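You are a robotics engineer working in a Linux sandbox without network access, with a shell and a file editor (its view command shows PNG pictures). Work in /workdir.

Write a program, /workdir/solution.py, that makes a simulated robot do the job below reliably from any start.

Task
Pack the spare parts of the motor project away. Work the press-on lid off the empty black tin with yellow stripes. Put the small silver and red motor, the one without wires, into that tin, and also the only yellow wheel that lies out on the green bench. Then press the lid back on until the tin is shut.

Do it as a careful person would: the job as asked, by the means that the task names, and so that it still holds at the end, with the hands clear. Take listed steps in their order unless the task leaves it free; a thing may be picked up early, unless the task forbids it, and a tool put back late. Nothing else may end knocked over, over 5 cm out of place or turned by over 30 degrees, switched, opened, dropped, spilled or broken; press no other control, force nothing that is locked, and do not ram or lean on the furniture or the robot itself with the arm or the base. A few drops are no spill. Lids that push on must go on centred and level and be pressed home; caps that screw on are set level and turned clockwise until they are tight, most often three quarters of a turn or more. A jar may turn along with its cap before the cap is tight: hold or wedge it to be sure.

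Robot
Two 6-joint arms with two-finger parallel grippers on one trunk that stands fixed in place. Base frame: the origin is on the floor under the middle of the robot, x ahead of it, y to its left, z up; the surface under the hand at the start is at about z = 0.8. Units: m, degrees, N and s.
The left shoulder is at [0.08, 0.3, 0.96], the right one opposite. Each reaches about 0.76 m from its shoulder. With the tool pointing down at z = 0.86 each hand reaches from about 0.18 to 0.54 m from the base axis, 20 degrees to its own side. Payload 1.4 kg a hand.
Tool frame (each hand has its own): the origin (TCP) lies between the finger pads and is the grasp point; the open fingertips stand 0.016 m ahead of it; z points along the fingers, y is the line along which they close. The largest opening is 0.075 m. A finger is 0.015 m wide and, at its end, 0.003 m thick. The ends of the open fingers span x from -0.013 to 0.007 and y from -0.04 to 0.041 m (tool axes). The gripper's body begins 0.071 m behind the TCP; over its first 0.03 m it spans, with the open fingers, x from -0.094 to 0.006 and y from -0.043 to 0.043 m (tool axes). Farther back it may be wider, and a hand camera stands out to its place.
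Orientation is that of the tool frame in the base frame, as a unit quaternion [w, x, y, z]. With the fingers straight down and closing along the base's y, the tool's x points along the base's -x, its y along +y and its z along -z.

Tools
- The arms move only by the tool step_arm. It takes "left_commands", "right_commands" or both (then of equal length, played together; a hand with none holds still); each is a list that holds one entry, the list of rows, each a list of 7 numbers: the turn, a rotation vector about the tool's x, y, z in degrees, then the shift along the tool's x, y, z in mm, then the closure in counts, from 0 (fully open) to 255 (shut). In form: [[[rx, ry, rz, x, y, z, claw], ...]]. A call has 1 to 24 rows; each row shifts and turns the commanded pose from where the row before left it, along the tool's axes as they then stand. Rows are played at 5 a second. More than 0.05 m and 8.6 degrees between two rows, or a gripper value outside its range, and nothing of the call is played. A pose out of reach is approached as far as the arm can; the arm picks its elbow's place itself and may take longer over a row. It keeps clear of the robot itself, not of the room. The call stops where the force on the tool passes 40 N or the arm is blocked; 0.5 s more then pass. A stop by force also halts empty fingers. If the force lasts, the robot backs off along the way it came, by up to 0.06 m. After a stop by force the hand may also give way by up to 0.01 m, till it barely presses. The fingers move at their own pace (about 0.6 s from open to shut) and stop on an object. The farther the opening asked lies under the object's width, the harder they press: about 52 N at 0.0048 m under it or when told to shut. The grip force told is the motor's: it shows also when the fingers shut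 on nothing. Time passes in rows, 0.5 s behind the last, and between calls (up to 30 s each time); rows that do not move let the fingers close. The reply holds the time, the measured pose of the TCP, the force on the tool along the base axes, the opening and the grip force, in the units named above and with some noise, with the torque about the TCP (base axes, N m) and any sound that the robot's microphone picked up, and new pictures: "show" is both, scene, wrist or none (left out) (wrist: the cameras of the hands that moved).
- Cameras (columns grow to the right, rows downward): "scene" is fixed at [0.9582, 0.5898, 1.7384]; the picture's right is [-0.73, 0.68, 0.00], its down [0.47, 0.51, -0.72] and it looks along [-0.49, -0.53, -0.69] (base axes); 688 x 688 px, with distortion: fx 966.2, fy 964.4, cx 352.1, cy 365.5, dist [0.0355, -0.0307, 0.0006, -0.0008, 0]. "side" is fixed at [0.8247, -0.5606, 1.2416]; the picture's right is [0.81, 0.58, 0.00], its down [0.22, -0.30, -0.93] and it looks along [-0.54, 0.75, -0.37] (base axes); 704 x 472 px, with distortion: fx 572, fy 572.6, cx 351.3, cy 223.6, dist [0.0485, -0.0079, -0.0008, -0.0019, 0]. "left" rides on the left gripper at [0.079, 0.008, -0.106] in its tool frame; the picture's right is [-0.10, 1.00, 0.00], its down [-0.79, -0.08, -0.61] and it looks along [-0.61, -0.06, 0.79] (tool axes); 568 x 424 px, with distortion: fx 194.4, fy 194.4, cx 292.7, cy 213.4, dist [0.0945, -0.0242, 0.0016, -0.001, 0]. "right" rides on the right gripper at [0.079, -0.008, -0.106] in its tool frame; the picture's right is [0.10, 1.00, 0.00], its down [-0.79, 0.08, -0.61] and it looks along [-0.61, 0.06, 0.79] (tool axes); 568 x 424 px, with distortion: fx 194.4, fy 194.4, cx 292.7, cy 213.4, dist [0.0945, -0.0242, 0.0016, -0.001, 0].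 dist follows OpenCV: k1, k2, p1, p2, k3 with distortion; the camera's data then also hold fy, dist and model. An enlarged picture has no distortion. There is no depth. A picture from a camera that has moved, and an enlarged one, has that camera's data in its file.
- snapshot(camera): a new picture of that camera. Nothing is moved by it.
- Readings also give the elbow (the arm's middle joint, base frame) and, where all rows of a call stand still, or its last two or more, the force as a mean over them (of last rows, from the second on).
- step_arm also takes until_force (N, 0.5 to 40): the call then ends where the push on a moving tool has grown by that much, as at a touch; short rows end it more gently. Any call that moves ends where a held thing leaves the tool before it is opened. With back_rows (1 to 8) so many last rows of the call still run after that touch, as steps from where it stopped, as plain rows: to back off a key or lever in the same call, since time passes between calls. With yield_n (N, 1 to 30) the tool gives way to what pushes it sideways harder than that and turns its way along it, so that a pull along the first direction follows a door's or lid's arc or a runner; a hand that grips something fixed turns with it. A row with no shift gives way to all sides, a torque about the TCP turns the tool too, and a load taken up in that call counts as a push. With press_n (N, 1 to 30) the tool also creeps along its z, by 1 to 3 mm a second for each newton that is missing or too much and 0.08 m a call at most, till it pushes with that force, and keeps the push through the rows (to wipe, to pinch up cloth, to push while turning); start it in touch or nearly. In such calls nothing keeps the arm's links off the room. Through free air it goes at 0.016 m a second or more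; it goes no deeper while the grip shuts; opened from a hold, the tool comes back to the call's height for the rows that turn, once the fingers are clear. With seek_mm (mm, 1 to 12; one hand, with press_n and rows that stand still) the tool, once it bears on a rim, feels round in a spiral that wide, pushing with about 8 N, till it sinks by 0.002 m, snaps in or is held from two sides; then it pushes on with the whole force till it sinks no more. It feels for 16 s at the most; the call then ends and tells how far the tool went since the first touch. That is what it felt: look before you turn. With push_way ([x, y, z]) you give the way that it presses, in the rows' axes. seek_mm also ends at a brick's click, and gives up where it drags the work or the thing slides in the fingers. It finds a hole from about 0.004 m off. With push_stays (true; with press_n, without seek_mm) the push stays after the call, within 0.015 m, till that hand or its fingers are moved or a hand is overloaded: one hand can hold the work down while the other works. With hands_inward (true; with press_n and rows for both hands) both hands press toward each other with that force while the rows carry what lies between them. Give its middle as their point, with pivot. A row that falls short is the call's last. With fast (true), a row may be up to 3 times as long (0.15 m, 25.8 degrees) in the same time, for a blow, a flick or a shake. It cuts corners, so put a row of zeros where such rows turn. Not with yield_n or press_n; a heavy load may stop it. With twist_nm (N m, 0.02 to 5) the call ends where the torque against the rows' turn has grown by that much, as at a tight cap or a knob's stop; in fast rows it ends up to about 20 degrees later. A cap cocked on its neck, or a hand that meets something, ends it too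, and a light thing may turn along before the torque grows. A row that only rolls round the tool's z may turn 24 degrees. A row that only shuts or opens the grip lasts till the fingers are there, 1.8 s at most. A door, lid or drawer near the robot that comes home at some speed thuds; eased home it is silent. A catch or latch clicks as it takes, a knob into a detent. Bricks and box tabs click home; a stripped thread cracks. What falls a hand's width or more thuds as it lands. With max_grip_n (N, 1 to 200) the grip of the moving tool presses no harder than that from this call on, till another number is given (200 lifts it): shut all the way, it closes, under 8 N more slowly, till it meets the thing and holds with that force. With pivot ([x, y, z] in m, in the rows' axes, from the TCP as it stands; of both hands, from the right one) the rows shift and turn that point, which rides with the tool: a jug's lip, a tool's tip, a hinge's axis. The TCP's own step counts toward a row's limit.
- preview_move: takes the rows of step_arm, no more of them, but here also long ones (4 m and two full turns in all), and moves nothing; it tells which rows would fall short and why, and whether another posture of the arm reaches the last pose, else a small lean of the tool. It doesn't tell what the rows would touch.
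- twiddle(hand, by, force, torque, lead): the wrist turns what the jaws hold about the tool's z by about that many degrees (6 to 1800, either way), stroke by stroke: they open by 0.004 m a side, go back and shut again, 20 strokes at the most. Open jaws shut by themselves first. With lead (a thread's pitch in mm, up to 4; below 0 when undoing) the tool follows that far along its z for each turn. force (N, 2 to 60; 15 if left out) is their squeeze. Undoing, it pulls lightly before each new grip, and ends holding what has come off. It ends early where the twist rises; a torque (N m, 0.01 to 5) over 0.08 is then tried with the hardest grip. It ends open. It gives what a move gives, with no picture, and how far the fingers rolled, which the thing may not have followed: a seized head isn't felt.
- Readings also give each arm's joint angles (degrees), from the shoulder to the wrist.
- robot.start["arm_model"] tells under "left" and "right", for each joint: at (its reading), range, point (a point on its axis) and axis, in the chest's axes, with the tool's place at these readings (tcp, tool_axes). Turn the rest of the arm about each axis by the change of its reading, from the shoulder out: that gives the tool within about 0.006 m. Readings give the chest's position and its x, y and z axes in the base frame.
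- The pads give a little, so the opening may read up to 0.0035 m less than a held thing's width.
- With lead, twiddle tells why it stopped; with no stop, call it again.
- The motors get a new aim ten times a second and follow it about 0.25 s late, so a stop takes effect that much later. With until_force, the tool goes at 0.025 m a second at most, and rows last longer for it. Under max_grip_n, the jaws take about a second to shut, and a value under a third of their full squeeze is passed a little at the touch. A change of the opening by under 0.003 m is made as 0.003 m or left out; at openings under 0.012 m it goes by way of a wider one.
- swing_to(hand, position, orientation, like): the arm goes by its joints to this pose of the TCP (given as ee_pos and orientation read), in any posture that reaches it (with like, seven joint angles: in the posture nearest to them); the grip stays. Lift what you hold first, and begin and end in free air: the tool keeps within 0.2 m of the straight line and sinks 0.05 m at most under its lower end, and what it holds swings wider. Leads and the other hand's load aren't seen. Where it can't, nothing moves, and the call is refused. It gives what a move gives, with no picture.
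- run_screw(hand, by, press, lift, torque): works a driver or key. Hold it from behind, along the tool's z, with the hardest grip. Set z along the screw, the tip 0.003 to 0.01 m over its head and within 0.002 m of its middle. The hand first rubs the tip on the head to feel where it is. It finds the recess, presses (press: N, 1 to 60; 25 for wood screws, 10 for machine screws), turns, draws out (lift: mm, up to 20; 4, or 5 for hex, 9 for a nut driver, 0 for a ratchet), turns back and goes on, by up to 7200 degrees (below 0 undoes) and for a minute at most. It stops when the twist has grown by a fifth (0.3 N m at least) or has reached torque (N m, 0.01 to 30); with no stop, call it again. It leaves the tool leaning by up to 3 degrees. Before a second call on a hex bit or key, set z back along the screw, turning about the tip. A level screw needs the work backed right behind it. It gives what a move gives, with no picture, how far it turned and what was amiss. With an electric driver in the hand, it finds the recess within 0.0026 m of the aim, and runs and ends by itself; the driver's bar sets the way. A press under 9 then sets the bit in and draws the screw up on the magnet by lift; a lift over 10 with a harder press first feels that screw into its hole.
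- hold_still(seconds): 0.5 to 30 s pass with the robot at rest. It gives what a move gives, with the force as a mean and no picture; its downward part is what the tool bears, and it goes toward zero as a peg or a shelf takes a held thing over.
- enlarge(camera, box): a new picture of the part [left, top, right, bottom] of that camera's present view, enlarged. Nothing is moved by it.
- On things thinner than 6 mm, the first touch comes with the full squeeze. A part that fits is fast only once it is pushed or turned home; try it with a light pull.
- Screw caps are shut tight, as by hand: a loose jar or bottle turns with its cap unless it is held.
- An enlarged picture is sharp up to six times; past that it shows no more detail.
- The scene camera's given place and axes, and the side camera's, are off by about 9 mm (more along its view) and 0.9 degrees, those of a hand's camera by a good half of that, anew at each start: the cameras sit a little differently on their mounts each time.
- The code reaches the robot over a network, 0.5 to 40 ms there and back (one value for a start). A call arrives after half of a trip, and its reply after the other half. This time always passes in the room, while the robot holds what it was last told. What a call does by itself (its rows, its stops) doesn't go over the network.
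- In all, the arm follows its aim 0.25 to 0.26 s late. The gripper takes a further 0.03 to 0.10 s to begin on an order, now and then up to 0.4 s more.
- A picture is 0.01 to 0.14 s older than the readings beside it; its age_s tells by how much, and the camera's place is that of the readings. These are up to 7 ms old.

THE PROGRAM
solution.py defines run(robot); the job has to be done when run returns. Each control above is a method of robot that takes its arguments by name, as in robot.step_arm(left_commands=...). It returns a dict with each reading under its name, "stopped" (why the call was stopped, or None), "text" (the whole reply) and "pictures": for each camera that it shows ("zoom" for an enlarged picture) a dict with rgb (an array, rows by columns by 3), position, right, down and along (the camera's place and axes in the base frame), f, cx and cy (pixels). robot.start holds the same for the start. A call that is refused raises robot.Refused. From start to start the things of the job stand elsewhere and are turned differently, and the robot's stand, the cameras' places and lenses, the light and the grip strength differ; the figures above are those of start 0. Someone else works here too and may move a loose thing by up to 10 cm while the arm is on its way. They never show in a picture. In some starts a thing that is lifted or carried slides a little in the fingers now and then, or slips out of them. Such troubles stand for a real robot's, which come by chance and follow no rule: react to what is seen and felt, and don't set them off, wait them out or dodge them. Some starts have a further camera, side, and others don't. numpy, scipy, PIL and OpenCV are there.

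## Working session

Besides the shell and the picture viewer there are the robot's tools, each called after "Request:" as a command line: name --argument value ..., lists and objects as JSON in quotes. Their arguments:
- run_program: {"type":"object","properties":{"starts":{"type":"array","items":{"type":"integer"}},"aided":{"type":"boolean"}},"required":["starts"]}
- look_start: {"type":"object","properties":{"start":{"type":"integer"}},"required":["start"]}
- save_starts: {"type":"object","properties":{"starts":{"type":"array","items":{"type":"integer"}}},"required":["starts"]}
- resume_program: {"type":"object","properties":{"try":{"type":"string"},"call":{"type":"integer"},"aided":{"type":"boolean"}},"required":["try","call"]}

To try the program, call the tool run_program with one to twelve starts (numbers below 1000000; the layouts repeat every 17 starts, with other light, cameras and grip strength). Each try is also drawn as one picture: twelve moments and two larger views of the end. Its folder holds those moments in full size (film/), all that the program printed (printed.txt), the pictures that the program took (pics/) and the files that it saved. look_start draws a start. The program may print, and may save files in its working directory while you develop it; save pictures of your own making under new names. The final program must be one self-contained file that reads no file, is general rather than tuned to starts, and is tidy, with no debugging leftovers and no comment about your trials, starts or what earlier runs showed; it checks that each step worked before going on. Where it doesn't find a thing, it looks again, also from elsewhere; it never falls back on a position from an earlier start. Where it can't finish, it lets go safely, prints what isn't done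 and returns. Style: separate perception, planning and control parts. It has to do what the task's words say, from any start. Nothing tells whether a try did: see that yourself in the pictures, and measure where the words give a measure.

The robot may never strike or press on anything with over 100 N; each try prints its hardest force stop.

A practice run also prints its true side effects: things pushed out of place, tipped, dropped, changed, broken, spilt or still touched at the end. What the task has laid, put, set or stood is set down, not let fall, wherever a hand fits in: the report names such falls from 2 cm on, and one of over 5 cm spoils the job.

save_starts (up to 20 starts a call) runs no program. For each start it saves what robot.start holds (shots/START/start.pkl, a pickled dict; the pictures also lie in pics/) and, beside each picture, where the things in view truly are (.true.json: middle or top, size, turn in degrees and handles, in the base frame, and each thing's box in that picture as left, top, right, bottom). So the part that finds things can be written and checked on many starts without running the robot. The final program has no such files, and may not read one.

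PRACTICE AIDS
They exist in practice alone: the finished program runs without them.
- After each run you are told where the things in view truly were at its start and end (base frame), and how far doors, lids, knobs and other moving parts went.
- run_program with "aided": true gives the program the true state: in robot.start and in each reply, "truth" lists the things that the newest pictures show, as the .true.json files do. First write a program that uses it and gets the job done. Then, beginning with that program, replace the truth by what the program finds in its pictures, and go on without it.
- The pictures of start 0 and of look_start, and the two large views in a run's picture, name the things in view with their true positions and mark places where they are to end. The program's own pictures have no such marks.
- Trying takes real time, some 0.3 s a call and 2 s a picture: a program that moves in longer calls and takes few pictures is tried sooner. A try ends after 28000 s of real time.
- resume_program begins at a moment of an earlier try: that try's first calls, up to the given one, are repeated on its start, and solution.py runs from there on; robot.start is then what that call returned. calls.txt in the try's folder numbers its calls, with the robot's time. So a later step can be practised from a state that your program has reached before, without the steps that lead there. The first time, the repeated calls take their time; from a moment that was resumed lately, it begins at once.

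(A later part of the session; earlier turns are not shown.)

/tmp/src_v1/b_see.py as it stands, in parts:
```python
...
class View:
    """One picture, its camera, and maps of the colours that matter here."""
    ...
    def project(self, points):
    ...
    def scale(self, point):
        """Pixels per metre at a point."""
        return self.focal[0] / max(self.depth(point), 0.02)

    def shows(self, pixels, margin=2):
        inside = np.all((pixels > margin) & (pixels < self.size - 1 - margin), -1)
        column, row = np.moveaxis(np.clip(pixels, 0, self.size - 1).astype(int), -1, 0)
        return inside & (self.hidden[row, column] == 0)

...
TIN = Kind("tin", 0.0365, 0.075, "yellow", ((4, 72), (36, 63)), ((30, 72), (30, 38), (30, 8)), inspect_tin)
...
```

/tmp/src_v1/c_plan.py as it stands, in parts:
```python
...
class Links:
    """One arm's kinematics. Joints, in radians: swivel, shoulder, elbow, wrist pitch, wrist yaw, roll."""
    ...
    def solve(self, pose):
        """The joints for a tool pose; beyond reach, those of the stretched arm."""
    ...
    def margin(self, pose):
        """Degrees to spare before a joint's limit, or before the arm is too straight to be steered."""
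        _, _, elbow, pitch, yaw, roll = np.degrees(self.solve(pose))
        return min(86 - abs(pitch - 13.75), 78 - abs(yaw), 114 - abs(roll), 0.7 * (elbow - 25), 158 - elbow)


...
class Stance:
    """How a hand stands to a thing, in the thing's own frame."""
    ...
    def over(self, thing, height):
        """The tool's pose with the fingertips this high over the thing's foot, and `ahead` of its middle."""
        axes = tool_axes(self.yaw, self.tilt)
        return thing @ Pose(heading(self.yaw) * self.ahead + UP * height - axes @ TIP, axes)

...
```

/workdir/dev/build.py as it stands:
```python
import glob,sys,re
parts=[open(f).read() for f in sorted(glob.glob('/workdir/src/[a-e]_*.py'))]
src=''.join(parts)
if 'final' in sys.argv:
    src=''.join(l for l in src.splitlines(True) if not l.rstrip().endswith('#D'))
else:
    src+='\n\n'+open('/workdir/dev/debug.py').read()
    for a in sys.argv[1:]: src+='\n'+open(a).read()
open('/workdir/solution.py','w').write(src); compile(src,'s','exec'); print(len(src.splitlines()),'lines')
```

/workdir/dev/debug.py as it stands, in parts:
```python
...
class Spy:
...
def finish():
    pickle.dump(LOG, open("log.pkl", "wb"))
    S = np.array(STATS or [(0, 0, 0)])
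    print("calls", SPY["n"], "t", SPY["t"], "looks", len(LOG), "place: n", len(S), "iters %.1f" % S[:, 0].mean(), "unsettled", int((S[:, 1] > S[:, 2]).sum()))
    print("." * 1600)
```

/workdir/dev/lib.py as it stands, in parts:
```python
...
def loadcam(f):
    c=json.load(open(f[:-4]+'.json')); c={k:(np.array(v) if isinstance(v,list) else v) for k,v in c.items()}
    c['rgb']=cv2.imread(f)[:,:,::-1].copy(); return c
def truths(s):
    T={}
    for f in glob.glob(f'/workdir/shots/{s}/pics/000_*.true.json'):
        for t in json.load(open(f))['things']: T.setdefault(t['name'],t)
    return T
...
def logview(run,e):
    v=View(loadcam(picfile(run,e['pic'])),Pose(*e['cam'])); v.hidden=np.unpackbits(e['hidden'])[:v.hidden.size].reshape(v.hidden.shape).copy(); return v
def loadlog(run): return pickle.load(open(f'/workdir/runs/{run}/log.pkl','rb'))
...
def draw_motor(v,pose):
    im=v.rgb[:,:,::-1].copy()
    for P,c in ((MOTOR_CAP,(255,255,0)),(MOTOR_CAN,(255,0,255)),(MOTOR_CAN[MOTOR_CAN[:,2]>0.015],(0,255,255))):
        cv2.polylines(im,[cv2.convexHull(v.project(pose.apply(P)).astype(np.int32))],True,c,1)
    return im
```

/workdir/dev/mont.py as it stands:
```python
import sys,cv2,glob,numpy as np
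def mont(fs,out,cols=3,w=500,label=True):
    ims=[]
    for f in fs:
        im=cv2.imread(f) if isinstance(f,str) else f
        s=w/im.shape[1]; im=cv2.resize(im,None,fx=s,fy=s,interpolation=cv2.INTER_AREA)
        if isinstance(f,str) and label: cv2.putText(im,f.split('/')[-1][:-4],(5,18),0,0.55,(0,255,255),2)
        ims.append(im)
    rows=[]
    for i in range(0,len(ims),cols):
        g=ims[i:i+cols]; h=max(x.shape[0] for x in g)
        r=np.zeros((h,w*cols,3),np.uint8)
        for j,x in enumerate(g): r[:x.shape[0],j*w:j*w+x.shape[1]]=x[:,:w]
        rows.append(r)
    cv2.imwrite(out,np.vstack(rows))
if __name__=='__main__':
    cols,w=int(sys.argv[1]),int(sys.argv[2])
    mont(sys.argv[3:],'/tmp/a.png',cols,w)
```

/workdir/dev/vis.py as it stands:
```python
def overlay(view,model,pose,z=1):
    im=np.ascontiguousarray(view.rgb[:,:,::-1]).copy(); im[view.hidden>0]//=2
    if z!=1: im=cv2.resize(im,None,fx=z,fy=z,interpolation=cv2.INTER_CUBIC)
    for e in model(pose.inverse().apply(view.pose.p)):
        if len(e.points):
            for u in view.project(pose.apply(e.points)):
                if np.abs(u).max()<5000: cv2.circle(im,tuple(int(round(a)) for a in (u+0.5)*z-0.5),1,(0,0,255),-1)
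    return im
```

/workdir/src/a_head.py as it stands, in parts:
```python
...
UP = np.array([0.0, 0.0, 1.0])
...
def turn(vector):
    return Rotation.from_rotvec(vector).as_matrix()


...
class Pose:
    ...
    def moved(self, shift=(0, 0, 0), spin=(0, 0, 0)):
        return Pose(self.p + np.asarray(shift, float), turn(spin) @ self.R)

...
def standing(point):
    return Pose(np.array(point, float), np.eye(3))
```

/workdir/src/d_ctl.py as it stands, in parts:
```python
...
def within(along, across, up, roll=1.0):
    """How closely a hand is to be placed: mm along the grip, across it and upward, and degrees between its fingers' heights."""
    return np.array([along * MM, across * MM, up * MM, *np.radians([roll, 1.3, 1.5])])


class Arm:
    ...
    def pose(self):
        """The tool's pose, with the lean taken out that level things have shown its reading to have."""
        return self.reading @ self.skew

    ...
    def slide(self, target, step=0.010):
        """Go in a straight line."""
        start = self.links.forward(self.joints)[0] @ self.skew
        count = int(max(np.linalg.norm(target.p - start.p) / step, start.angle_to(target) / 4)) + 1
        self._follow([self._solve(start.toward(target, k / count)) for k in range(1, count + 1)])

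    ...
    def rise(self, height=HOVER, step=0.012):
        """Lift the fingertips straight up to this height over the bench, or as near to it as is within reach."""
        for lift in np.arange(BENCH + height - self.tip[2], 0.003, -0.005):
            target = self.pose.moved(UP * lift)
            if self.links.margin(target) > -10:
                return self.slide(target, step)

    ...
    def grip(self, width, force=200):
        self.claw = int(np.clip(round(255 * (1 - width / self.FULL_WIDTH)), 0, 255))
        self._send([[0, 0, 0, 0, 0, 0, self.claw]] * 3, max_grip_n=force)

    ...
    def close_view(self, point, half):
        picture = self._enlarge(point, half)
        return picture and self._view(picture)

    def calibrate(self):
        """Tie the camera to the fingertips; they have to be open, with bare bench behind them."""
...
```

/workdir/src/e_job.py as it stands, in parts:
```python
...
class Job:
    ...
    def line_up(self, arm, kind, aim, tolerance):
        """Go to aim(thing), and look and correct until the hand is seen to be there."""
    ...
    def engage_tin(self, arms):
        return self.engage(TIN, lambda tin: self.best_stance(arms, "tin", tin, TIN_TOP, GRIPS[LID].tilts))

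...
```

View /tmp/a.png

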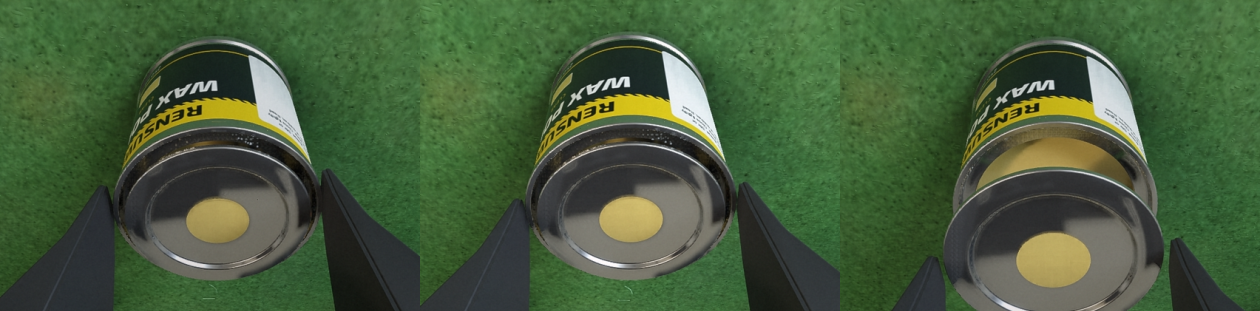

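```bash
cd /workdir/dev; cat > t_m.py <<'EOF'
from lib import *
L=Links([0.06,0.3,0.96])
for t in (8,14,20,32):
    p=Stance(-30,t,0.0035).over(standing([0.455,0.018,0.8]),0.072); print(t,np.degrees(L.solve(p)).round(0),round(L.margin(p),1))
ims=[]
for run in ('031_start7','031_start1','031_start2','031_start5'):
    E=[e for e in loadlog(run) if e['kind']=='motor' and e['tool'] is not None]
    print(run,[(e['pic'],e['fit'] is not None and (e['fit'][0]*1000).round().astype(int).tolist()) for e in E])
    for e in (E[0],E[2],E[3],E[-1]):
        v=logview(run,e); im=draw_motor(v,Pose(*(e['fit'] or e['guess']))); cv2.putText(im,'%s %d %s'%(run[-1],e['pic'],e['share']),(5,20),0,0.6,(255,255,255),2); ims.append(im)
mont(ims,'/tmp/a.png',4,380)
EOF
python3 t_m.py
```

```text
8 [-35.  59.  22.  91.   1.   5.] -2.1
14 [-36.  48.  42.  75.   1.   5.] 12.2
20 [-36.  41.  56.  63.   2.   5.] 22.0
32 [-36.  30.  78.  40.   3.   5.] 37.1
031_start7 [(24, [519, -71, 786]), (25, [515, -83, 797]), (26, False), (31, [518, -78, 794]), (32, [517, -78, 795]), (33, [516, -77, 796]), (34, [517, -76, 797]), (35, False), (40, [518, -84, 797]), (41, [515, -86, 801]), (42, [519, -75, 796]), (43, [516, -74, 796]), (44, [515, -92, 805]), (48, False)]
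031_start1 [(31, [514, -89, 785]), (32, [516, -79, 788]), (33, [518, -71, 788]), (34, [522, -67, 789]), (35, False), (41, [514, -85, 780]), (42, [517, -73, 785]), (43, [520, -62, 785]), (44, [522, -60, 787]), (45, [515, -94, 788]), (46, [517, -84, 787]), (47, [517, -78, 788]), (48, [519, -78, 790]), (49, [516, -89, 795]), (50, [517, -94, 796]), (54, False)]
031_start2 [(25, [468, -117, 795]), (26, [464, -114, 801]), (27, [464, -113, 802]), (28, [465, -112, 804]), (29, [467, -113, 804]), (30, [467, -114, 803]), (31, [460, -93, 809]), (32, [467, -114, 797]), (33, [464, -115, 800]), (34, [464, -114, 802]), (35, [465, -111, 804]), (36, [466, -112, 804]), (40, False)]
031_start5 [(27, [429, -85, 792]), (28, [427, -85, 790]), (29, [420, -79, 790]), (30, [418, -74, 788]), (31, [417, -69, 784]), (32, [420, -88, 803]), (33, [419, -80, 794])]
```

View /tmp/a.png

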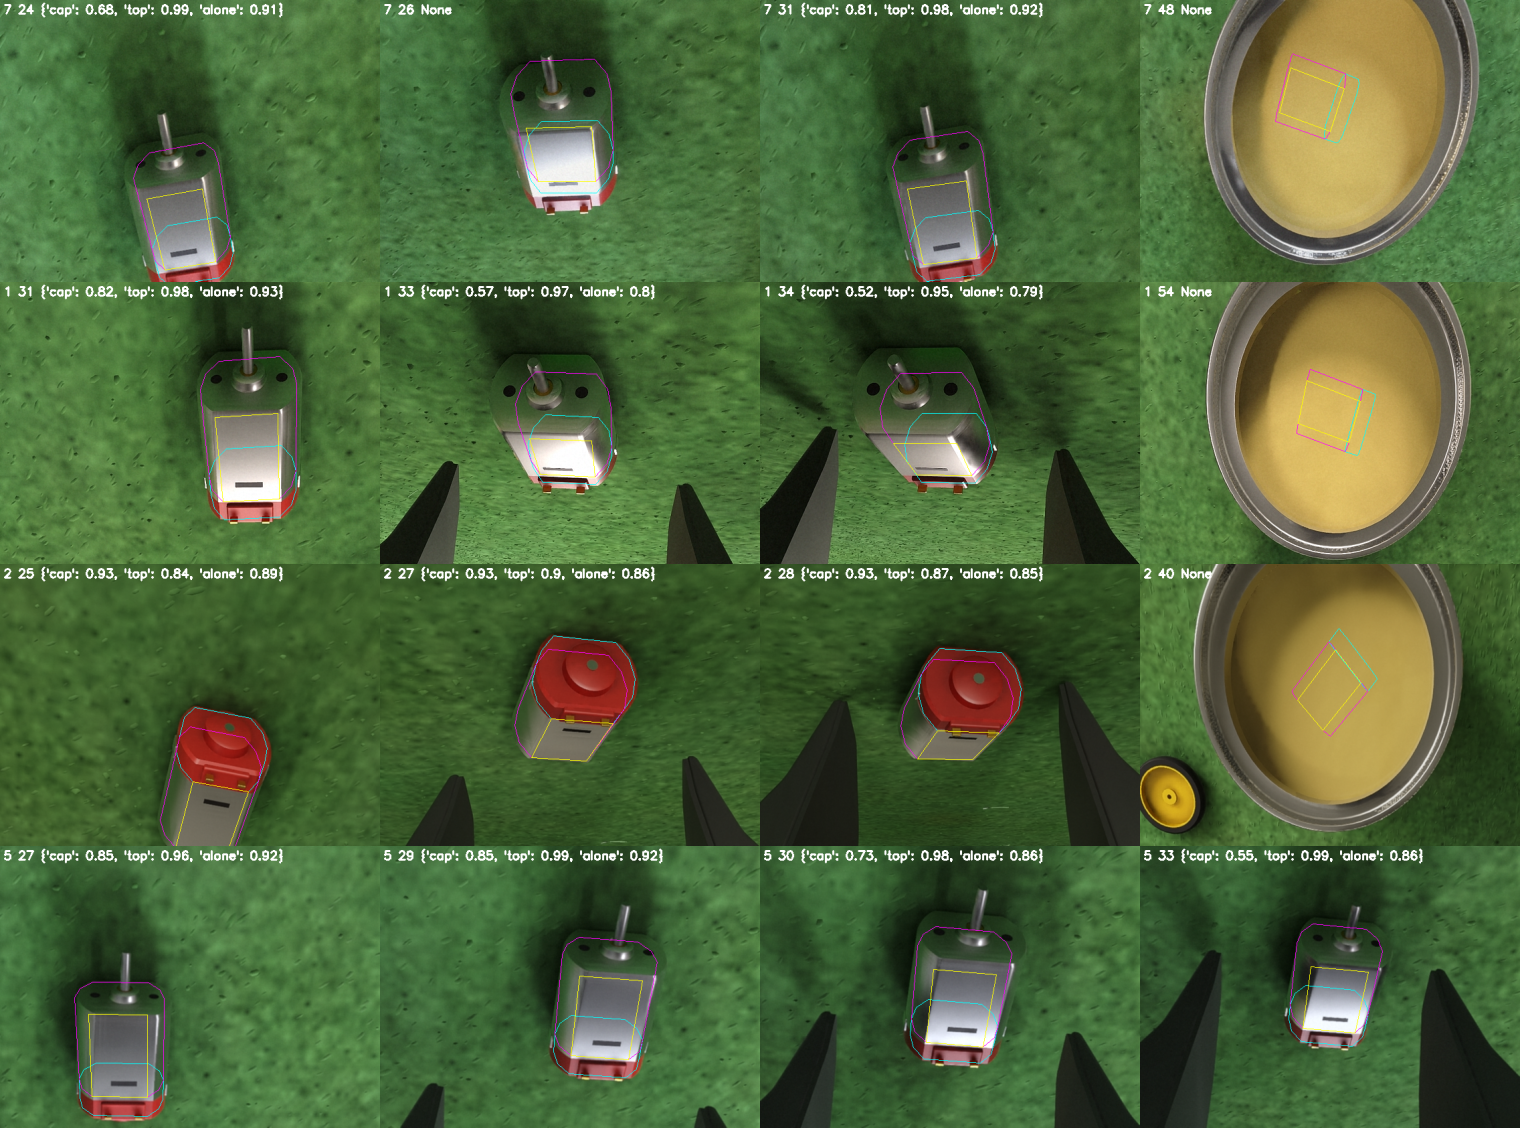

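```bash
cd /workdir/dev; cat > t_m2.py <<'EOF'
from lib import *
ims=[]
for run in ('031_start7','031_start1','031_start2','031_start4','031_start6'):
    for k in ('motor','wheel'):
        E=[e for e in loadlog(run) if e['kind']==k and e['tool'] is not None and e['fit'] is None]
        e=E[-1]; v=logview(run,e); print(run,k,(v.pose.p-e['guess'][0]).round(3))
        ims.append(v.rgb[:,:,::-1].copy())
mont(ims,'/tmp/a.png',5,300)
EOF
python3 t_m2.py; ls ../runs/031_start2/film | head -30
```

```text
031_start7 motor [-0.026  0.014  0.218]
031_start7 wheel [-0.008  0.     0.226]
031_start1 motor [-0.004  0.004  0.232]
031_start1 wheel [0.014 0.003 0.235]
031_start2 motor [ 0.007 -0.003  0.237]
031_start2 wheel [ 0.007 -0.002  0.237]
031_start4 motor [-0.011  0.002  0.217]
031_start4 wheel [ 0.004 -0.001  0.237]
031_start6 motor [ 0.011 -0.005  0.244]
031_start6 wheel [-0.038 -0.011  0.226]
00_0s.png
01_12s.png
02_24s.png
03_37s.png
04_60s.png
05_76s.png
06_97s.png
07_115s.png
08_145s.png
09_170s.png
10_217s.png
11_247s.png
```

View /tmp/a.png

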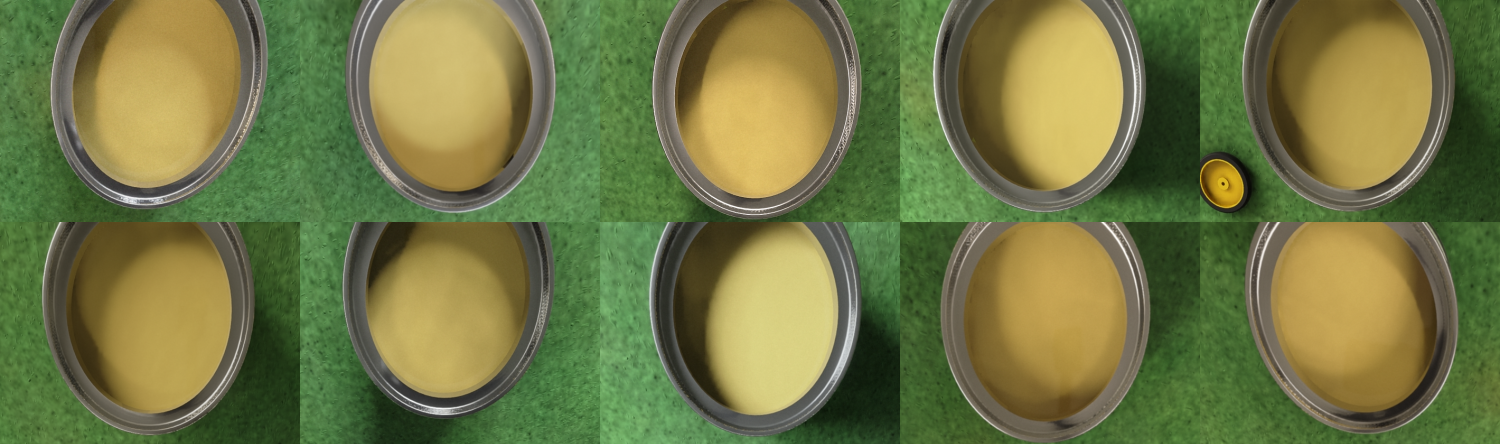

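View /workdir/runs/031_start2/film.png

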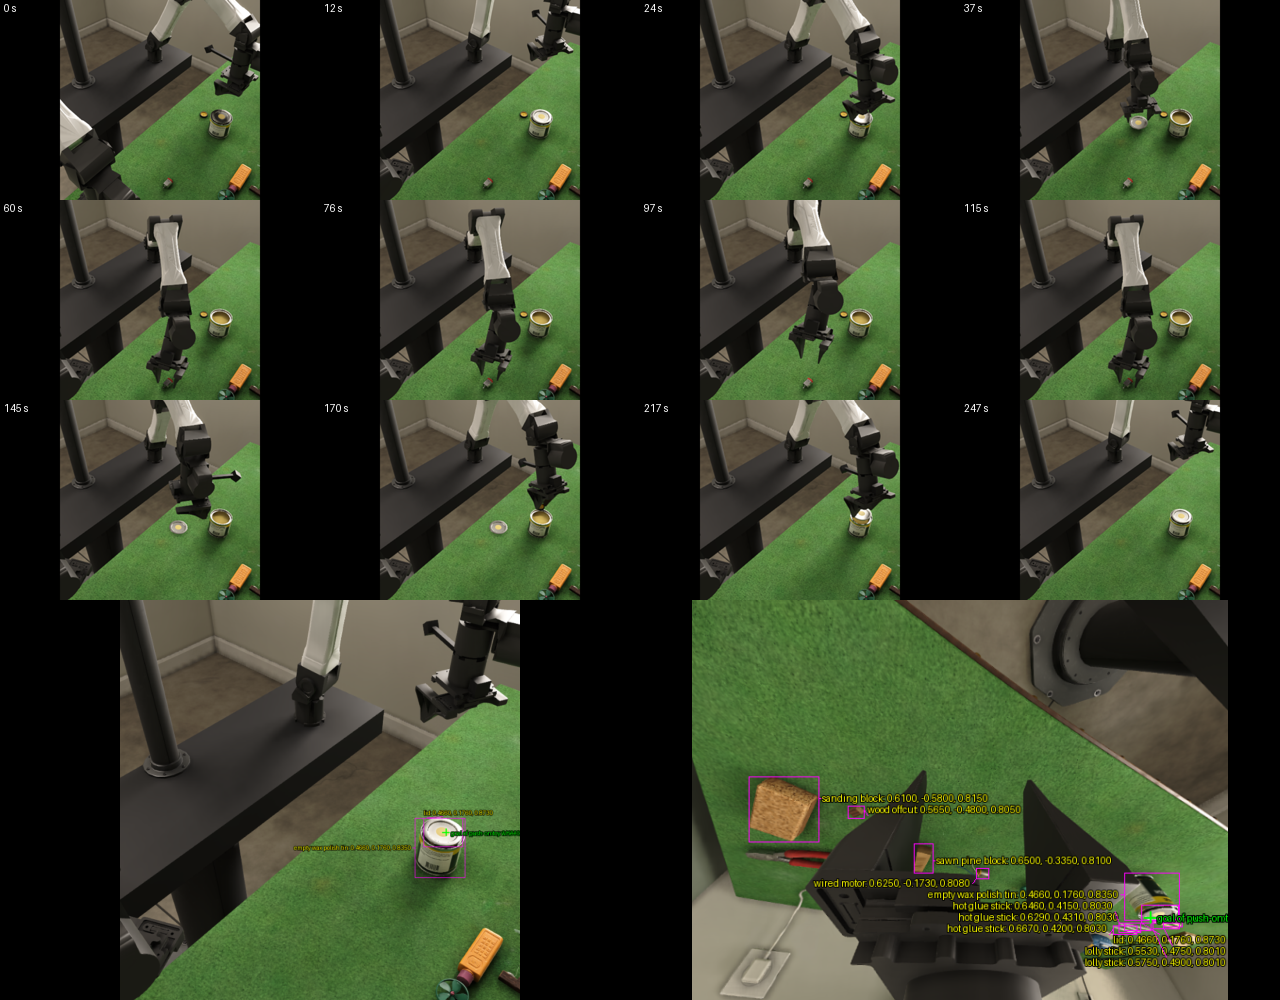

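```bash
cd /workdir; grep -n "in tin\|released\|DONE" runs/031_start2/printed.txt; cat > dev/x4.py <<'EOF'

def show(robot,tag,cams=('left','scene')):
    for c in cams:
        r=robot.snapshot(camera=c)
        print(tag,c,[(t['name'],t['centre']) for t in r.get('truth',[]) if t['name'] in ('spare motor','push-on toy wheel','empty wax polish tin')])
def run(robot):
    robot=Spy(robot); job=Job(robot); job.fixed_cameras=['scene']
    arm=job.arms[0]; job.parked.add(job.arms[1])
    arm.claw=255
    p=arm.pose
    arm.close_view(arm.tip,0.05); show(robot,'held')
    arm.grip(arm.width+0.005); arm.close_view(arm.tip,0.05); show(robot,'released')
    arm.rise(); arm.grip(0.075); arm.calibrate()
    job.known[TIN]=standing([0.462,0.175,0.8])
    arm,st=job.engage_tin([arm])
    for h in (0.094,0.081,0.055): job.line_up(arm,TIN,lambda t:st.over(t,h),within(1,0.8,2,0.5))
    arm.grip(0.05); arm.rise(0.12); show(robot,'lifted',('scene',))
    base=arm.pose.moved([-0.06,-0.02,0.03])
    arm.slide(base); show(robot,'moved',('scene',))
    for a in range(10,131,10):
        q=Pose(base.p,turn(base.R[:,1]*-np.radians(a))@base.R)
        try: arm.slide(q)
        except Setback as e: print(e); break
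        if a>=70: show(robot,'tilt %d'%a,('scene',))
    finish()
EOF
python3 dev/build.py dev/x4.py
```

```text
9:[19] DONE getting ready
24:[57] DONE taking the lid off
67:[149]   in tin 23 36 [ 0.19 -0.25  0.32] 0.0187
68:[151]   released 0.0197 0.0 pop
72:[159] DONE putting the motor in
90:[186]   in tin 23 28 [ 1.21 -0.29 -1.61] 0.0293
91:[188]   released 0.0304 0.0 pop
95:[195] DONE putting the wheel in
126:[248] DONE pressing the lid on
1511 lines
```

Request:
resume_program --try "031_start2" --call 186 --aided true

```text
start 2: the program ran to its end; ended at 210 s after 51 calls; force stops 0; side effects: tin wax tipped; tin wax was pushed out of place; tin wax is still touched; picture: runs/035_start2/film.png
truly, at the start (base frame, m): empty wax polish tin middle [0.468, 0.175, 0.835], turned -108.0 degrees; spare motor middle [0.465, -0.102, 0.808], turned -90.0 degrees; push-on toy wheel middle [0.386, 0.205, 0.803], turned -153.0 degrees; lid middle [0.468, 0.175, 0.873], turned -108.0 degrees; red spare motor shaft middle [0.465, -0.121, 0.807], turned to 0.0 degrees (shut 0.0, open 360.0); white motor lead middle [0.614, -0.202, 0.809]; lolly stick middle [0.553, 0.475, 0.801], turned -92.0 degrees; blue motor lead middle [0.633, -0.206, 0.809]; sawn pine block middle [0.65, -0.335, 0.81], turned 5.0 degrees; wired motor middle [0.625, -0.173, 0.808], turned 90.0 degrees; lolly stick middle [0.575, 0.49, 0.801], turned -87.0 degrees; hot glue stick middle [0.629, 0.431, 0.803], turned -171.0 degrees; red push-in terminal middle [0.707, -0.259, 0.809], turned to 0.0 degrees (shut 0.0, open 90.0); black push-in terminal middle [0.707, -0.241, 0.809], turned to 0.0 degrees (shut 0.0, open 90.0); battery box switch middle [0.726, -0.25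, 0.83], slid to -0.0 (shut 0.0, open 0.008); toy phone bottle middle [0.618, 0.047, 0.81], turned 87.0 degrees
truly, at the end (base frame, m): empty wax polish tin middle [0.42, 0.15, 0.896], turned -107.0 degrees; spare motor middle [0.431, 0.15, 0.869], turned 158.0 degrees; push-on toy wheel middle [0.423, 0.138, 0.874], turned -68.0 degrees; lid middle [0.351, 0.095, 0.802], turned -120.0 degrees; toy phone bottle middle [0.618, 0.047, 0.81], turned 87.0 degrees; wood offcut middle [0.58, -0.39, 0.805], turned -75.0 degrees; stalked bottle cap middle [0.621, -0.014, 0.81], turned 89.0 degrees; wood offcut middle [0.565, -0.48, 0.805], turned -35.0 degrees; ringed propeller middle [0.619, -0.033, 0.816], turned -90.0 degrees; pinwheel pin middle [0.619, -0.033, 0.816], turned to 0.0 degrees (shut 0.0, open 360.0); notched wooden stick middle [0.698, 0.049, 0.809], turned -90.0 degrees; sawn pine block middle [0.65, -0.335, 0.81], turned 5.0 degrees; white motor lead middle [0.614, -0.202, 0.809]; lolly stick middle [0.553, 0.475, 0.801], turned -92.0 degrees; hot glue stick middle [0.629, 0.431, 0.803], turned -171.0 degrees; hot glue stick middle [0.646, 0.415, 0.803], turned 177.0 degrees
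truly, parts that move: red spare motor shaft turns from 0 (shut) to 360 (open) degrees: 0 at the start, 0 to 0 on the way, 0 at the end; red push-in terminal turns from 0 (shut) to 90 (open) degrees: 0 at the start, 0 to 0 on the way, 0 at the end; black push-in terminal turns from 0 (shut) to 90 (open) degrees: 0 at the start, 0 to 0 on the way, 0 at the end; battery box switch slides from 0 (shut) to 8 (open) mm: -0 at the start, -0 to -0 on the way, -0 at the end; pinwheel pin turns from 0 (shut) to 360 (open) degrees: 0 at the start, 0 to 0 on the way, 0 at the end
15, 0.897]), ('spare motor', [0.435, 0.149, 0.871]), ('push-on toy wheel', [0.426, 0.138, 0.875])]
tilt 90 scene [('empty wax polish tin', [0.422, 0.149, 0.897]), ('spare motor', [0.435, 0.149, 0.87]), ('push-on toy wheel', [0.426, 0.138, 0.875])]
tilt 100 scene [('empty wax polish tin', [0.421, 0.15, 0.896]), ('spare motor', [0.433, 0.149, 0.869]), ('push-on toy wheel', [0.425, 0.138, 0.874])]
tilt 110 scene [('empty wax polish tin', [0.42, 0.15, 0.894]), ('spare motor', [0.43, 0.15, 0.866]), ('push-on toy wheel', [0.422, 0.139, 0.872])]
tilt 120 scene [('empty wax polish tin', [0.42, 0.15, 0.896]), ('spare motor', [0.431, 0.15, 0.869]), ('push-on toy wheel', [0.423, 0.138, 0.874])]
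tilt 130 scene [('empty wax polish tin', [0.42, 0.15, 0.896]), ('spare motor', [0.431, 0.15, 0.869]), ('push-on toy wheel', [0.423, 0.138, 0.874])]
calls 51 t 209.8 looks 4 place: n 3 iters 1.7 unsettled 0
................................................................................................................................................................................................................................................................................................................................................................................................................................................................................................................................................................................................................................................................................................................................................................................................................................................................................................................................................................................................................................................................................................................................................................................................................................................................................................................................................................................................................................................................................................................................................................................................................................................................
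```

```bash
cd /workdir; grep -v "^\.\.\.\|^\[" runs/035_start2/printed.txt | head -9 | cut -c1-220; ls runs/035_start2/pics | grep png | tr '\n' ' '; cd dev; python3 - <<'EOF'
from lib import *
fs=sorted(glob.glob('/workdir/runs/035_start2/pics/*.png'))
z=[f for f in fs if 'zoom' in f]; s=[f for f in fs if 'scene' in f]
ims=[cv2.imread(f) for f in z[2:4]+z[:2]]+[cv2.imread(s[-1])[250:550,250:650]]
mont(ims,'/tmp/a.png',3,480)
EOF
```

```text
held left [('empty wax polish tin', [0.466, 0.176, 0.835]), ('spare motor', [0.462, 0.181, 0.812]), ('push-on toy wheel', [0.462, 0.178, 0.848])]
held scene [('empty wax polish tin', [0.466, 0.176, 0.835]), ('spare motor', [0.462, 0.181, 0.812]), ('push-on toy wheel', [0.462, 0.178, 0.848])]
released left [('empty wax polish tin', [0.466, 0.176, 0.835]), ('spare motor', [0.463, 0.181, 0.812]), ('push-on toy wheel', [0.453, 0.167, 0.815])]
released scene [('empty wax polish tin', [0.466, 0.176, 0.835]), ('spare motor', [0.463, 0.181, 0.812]), ('push-on toy wheel', [0.453, 0.167, 0.815])]
lifted scene [('empty wax polish tin', [0.456, 0.179, 0.88]), ('spare motor', [0.451, 0.185, 0.857]), ('push-on toy wheel', [0.442, 0.169, 0.861])]
moved scene [('empty wax polish tin', [0.39, 0.161, 0.901]), ('spare motor', [0.385, 0.167, 0.878]), ('push-on toy wheel', [0.376, 0.152, 0.882])]
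tilt 70 scene [('empty wax polish tin', [0.419, 0.151, 0.895]), ('spare motor', [0.431, 0.151, 0.868]), ('push-on toy wheel', [0.423, 0.14, 0.873])]
tilt 80 scene [('empty wax polish tin', [0.422, 0.15, 0.897]), ('spare motor', [0.435, 0.149, 0.871]), ('push-on toy wheel', [0.426, 0.138, 0.875])]
tilt 90 scene [('empty wax polish tin', [0.422, 0.149, 0.897]), ('spare motor', [0.435, 0.149, 0.87]), ('push-on toy wheel', [0.426, 0.138, 0.875])]
215_left.png 216_right.png 217_zoom.png 218_left.png 219_scene.png 221_zoom.png 222_left.png 223_scene.png 226_zoom.png 229_zoom.png 234_zoom.png 239_zoom.png 241_zoom.png 244_scene.png 246_scene.png 254_scene.png 256_scene.png 258_scene.png 260_scene.png 262_scene.png 264_scene.png 266_scene.png 
```

View /tmp/a.png

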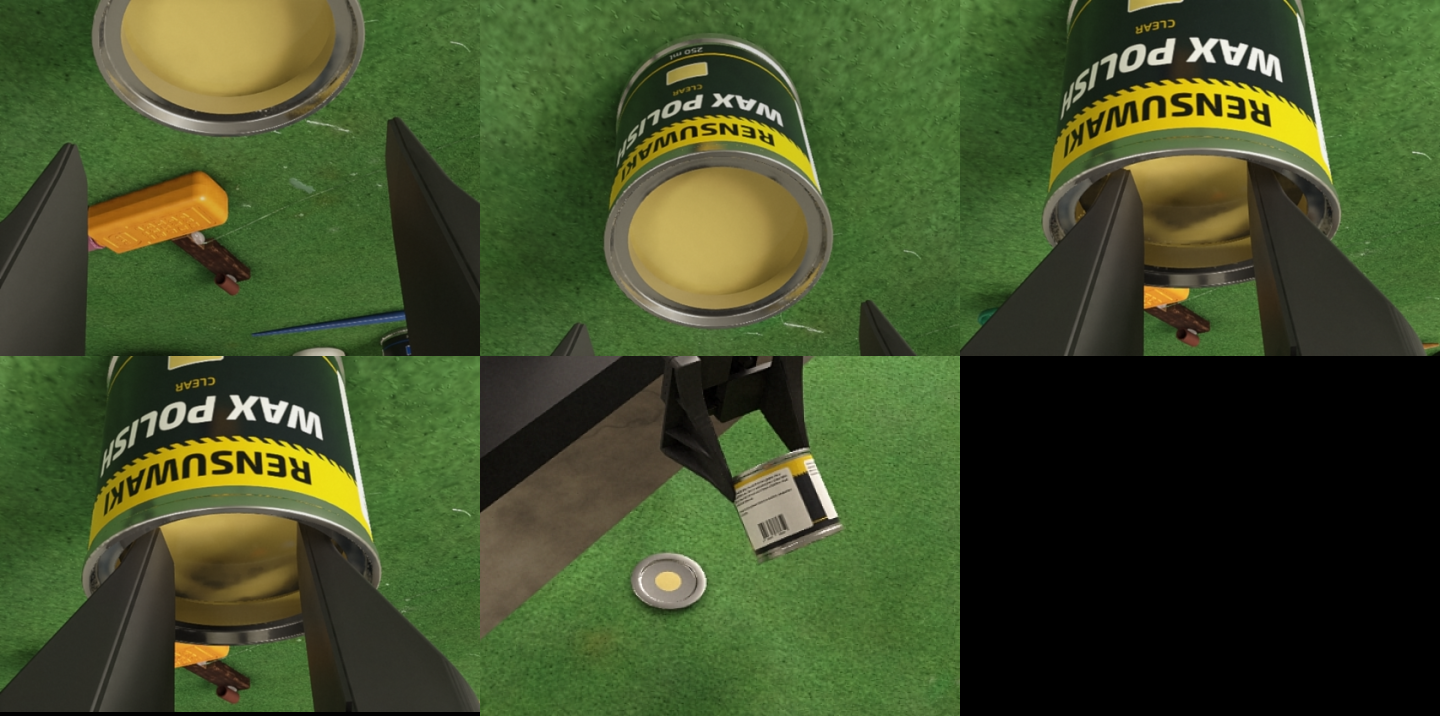

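```bash
cd /workdir/dev; cat > t_m3.py <<'EOF'
from lib import *
ims=[]
for run,pics in (('031_start7',(25,34,44)),('031_start1',(32,34,50)),('031_start5',(29,33))):
    for e in loadlog(run):
        if e['pic'] in pics and e['kind']=='motor':
            v=logview(run,e); c=v.project(e['fit'][0]+UP*0.008).astype(int); 
            x0,y0=np.clip(c-[130,150],0,v.size-[260,260])
            a=v.rgb[y0:y0+260,x0:x0+260,::-1]
            m=np.dstack([(1-v.maps['green'])*(1-v.maps['red']),0*v.maps['red'],v.maps['red']])[y0:y0+260,x0:x0+260]*255
            ims+=[a.copy(),m.astype(np.uint8)]
mont(ims,'/tmp/a.png',4,360)
EOF
python3 t_m3.py
```

```text
(no output)
```

View /tmp/a.png

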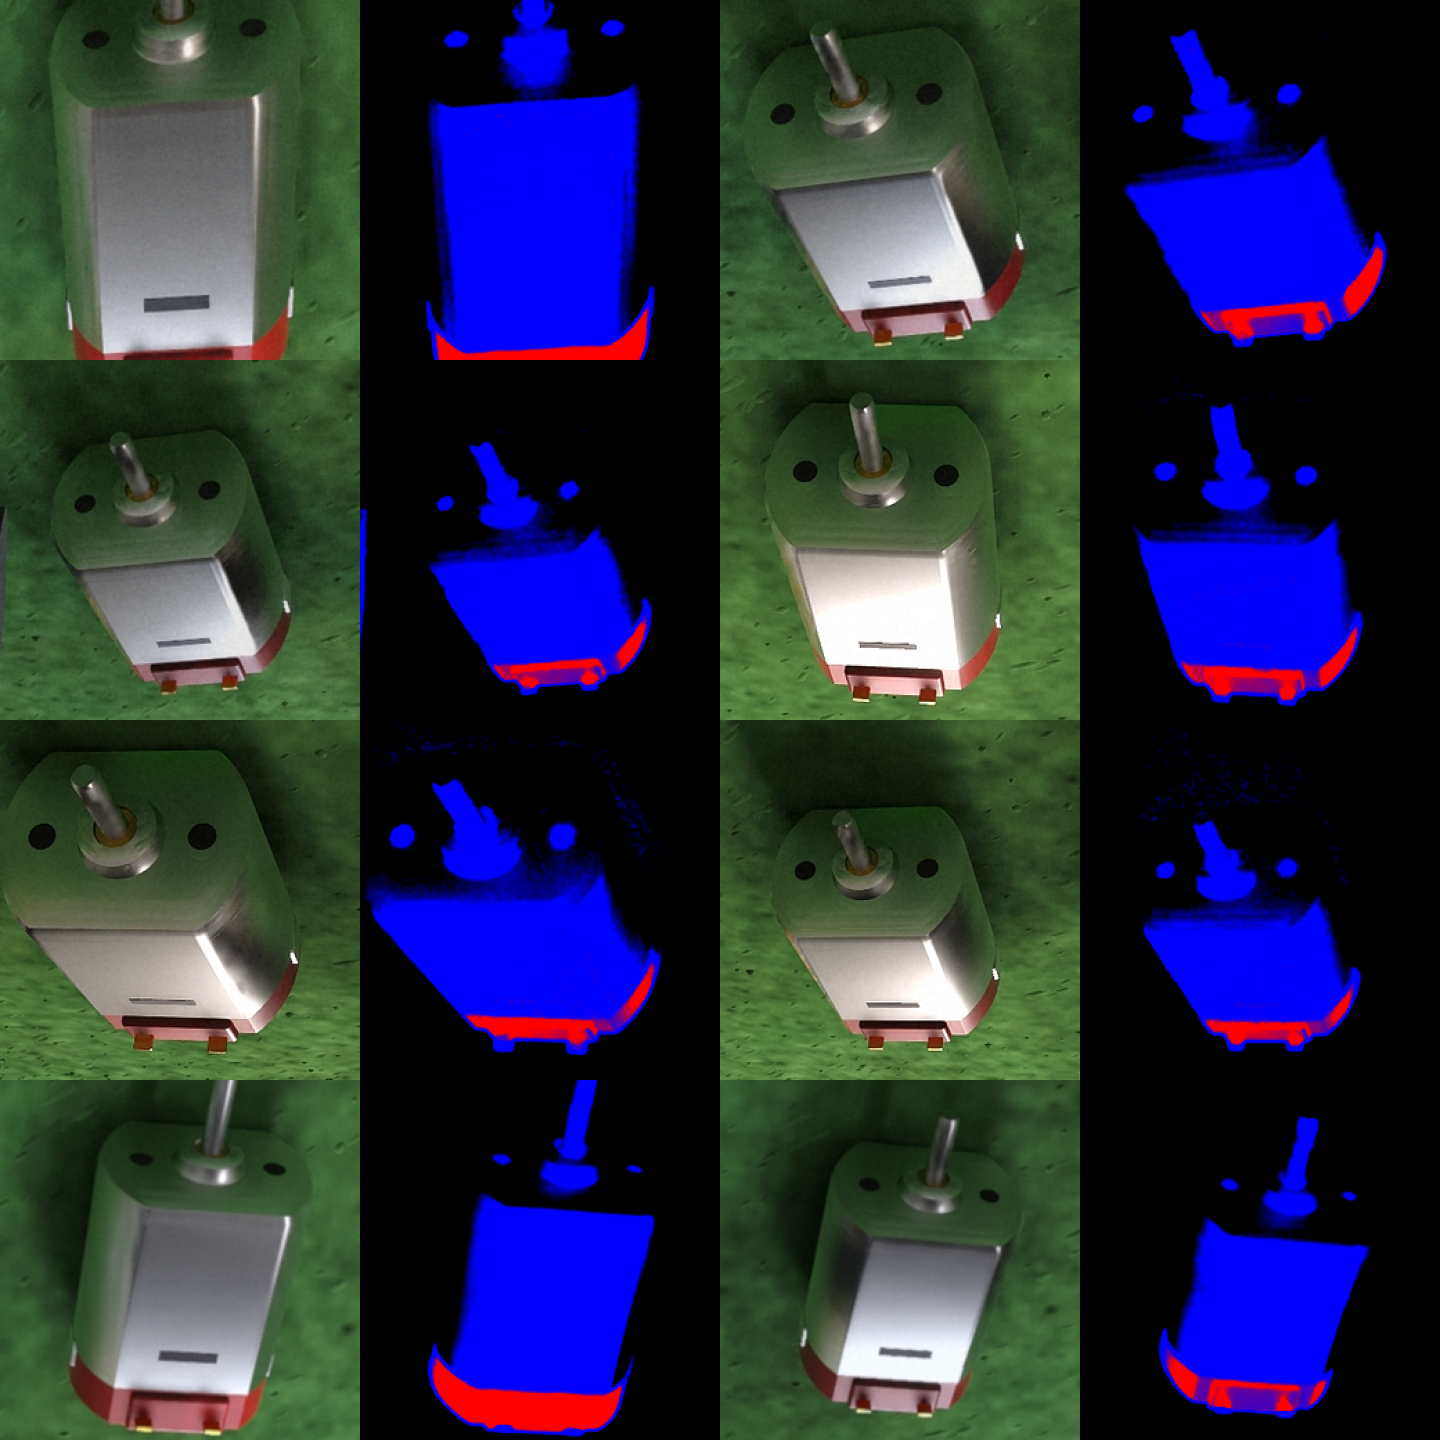

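```bash
cd /workdir/dev; cat > t_m4.py <<'EOF'
from lib import *
ims=[]
for s in (0,4,6):
    T=truths(s)
    for cam in ('scene','side','right'):
        f=f'/workdir/shots/{s}/pics/000_{cam}.png'
        if not os.path.exists(f): continue
        v=View(loadcam(f)); c=v.project(np.array(T['wired motor']['centre'])); r=int(0.06*v.scale(np.array(T['wired motor']['centre'])))
        if not v.shows(c): continue
        im=cv2.getRectSubPix(v.rgb[:,:,::-1].copy(),(2*r,2*r),tuple(map(float,c))); ims.append(cv2.resize(im,(300,300),interpolation=cv2.INTER_CUBIC))
mont(ims,'/tmp/a.png',5,280)
EOF
python3 t_m4.py
```

```text
(no output)
```

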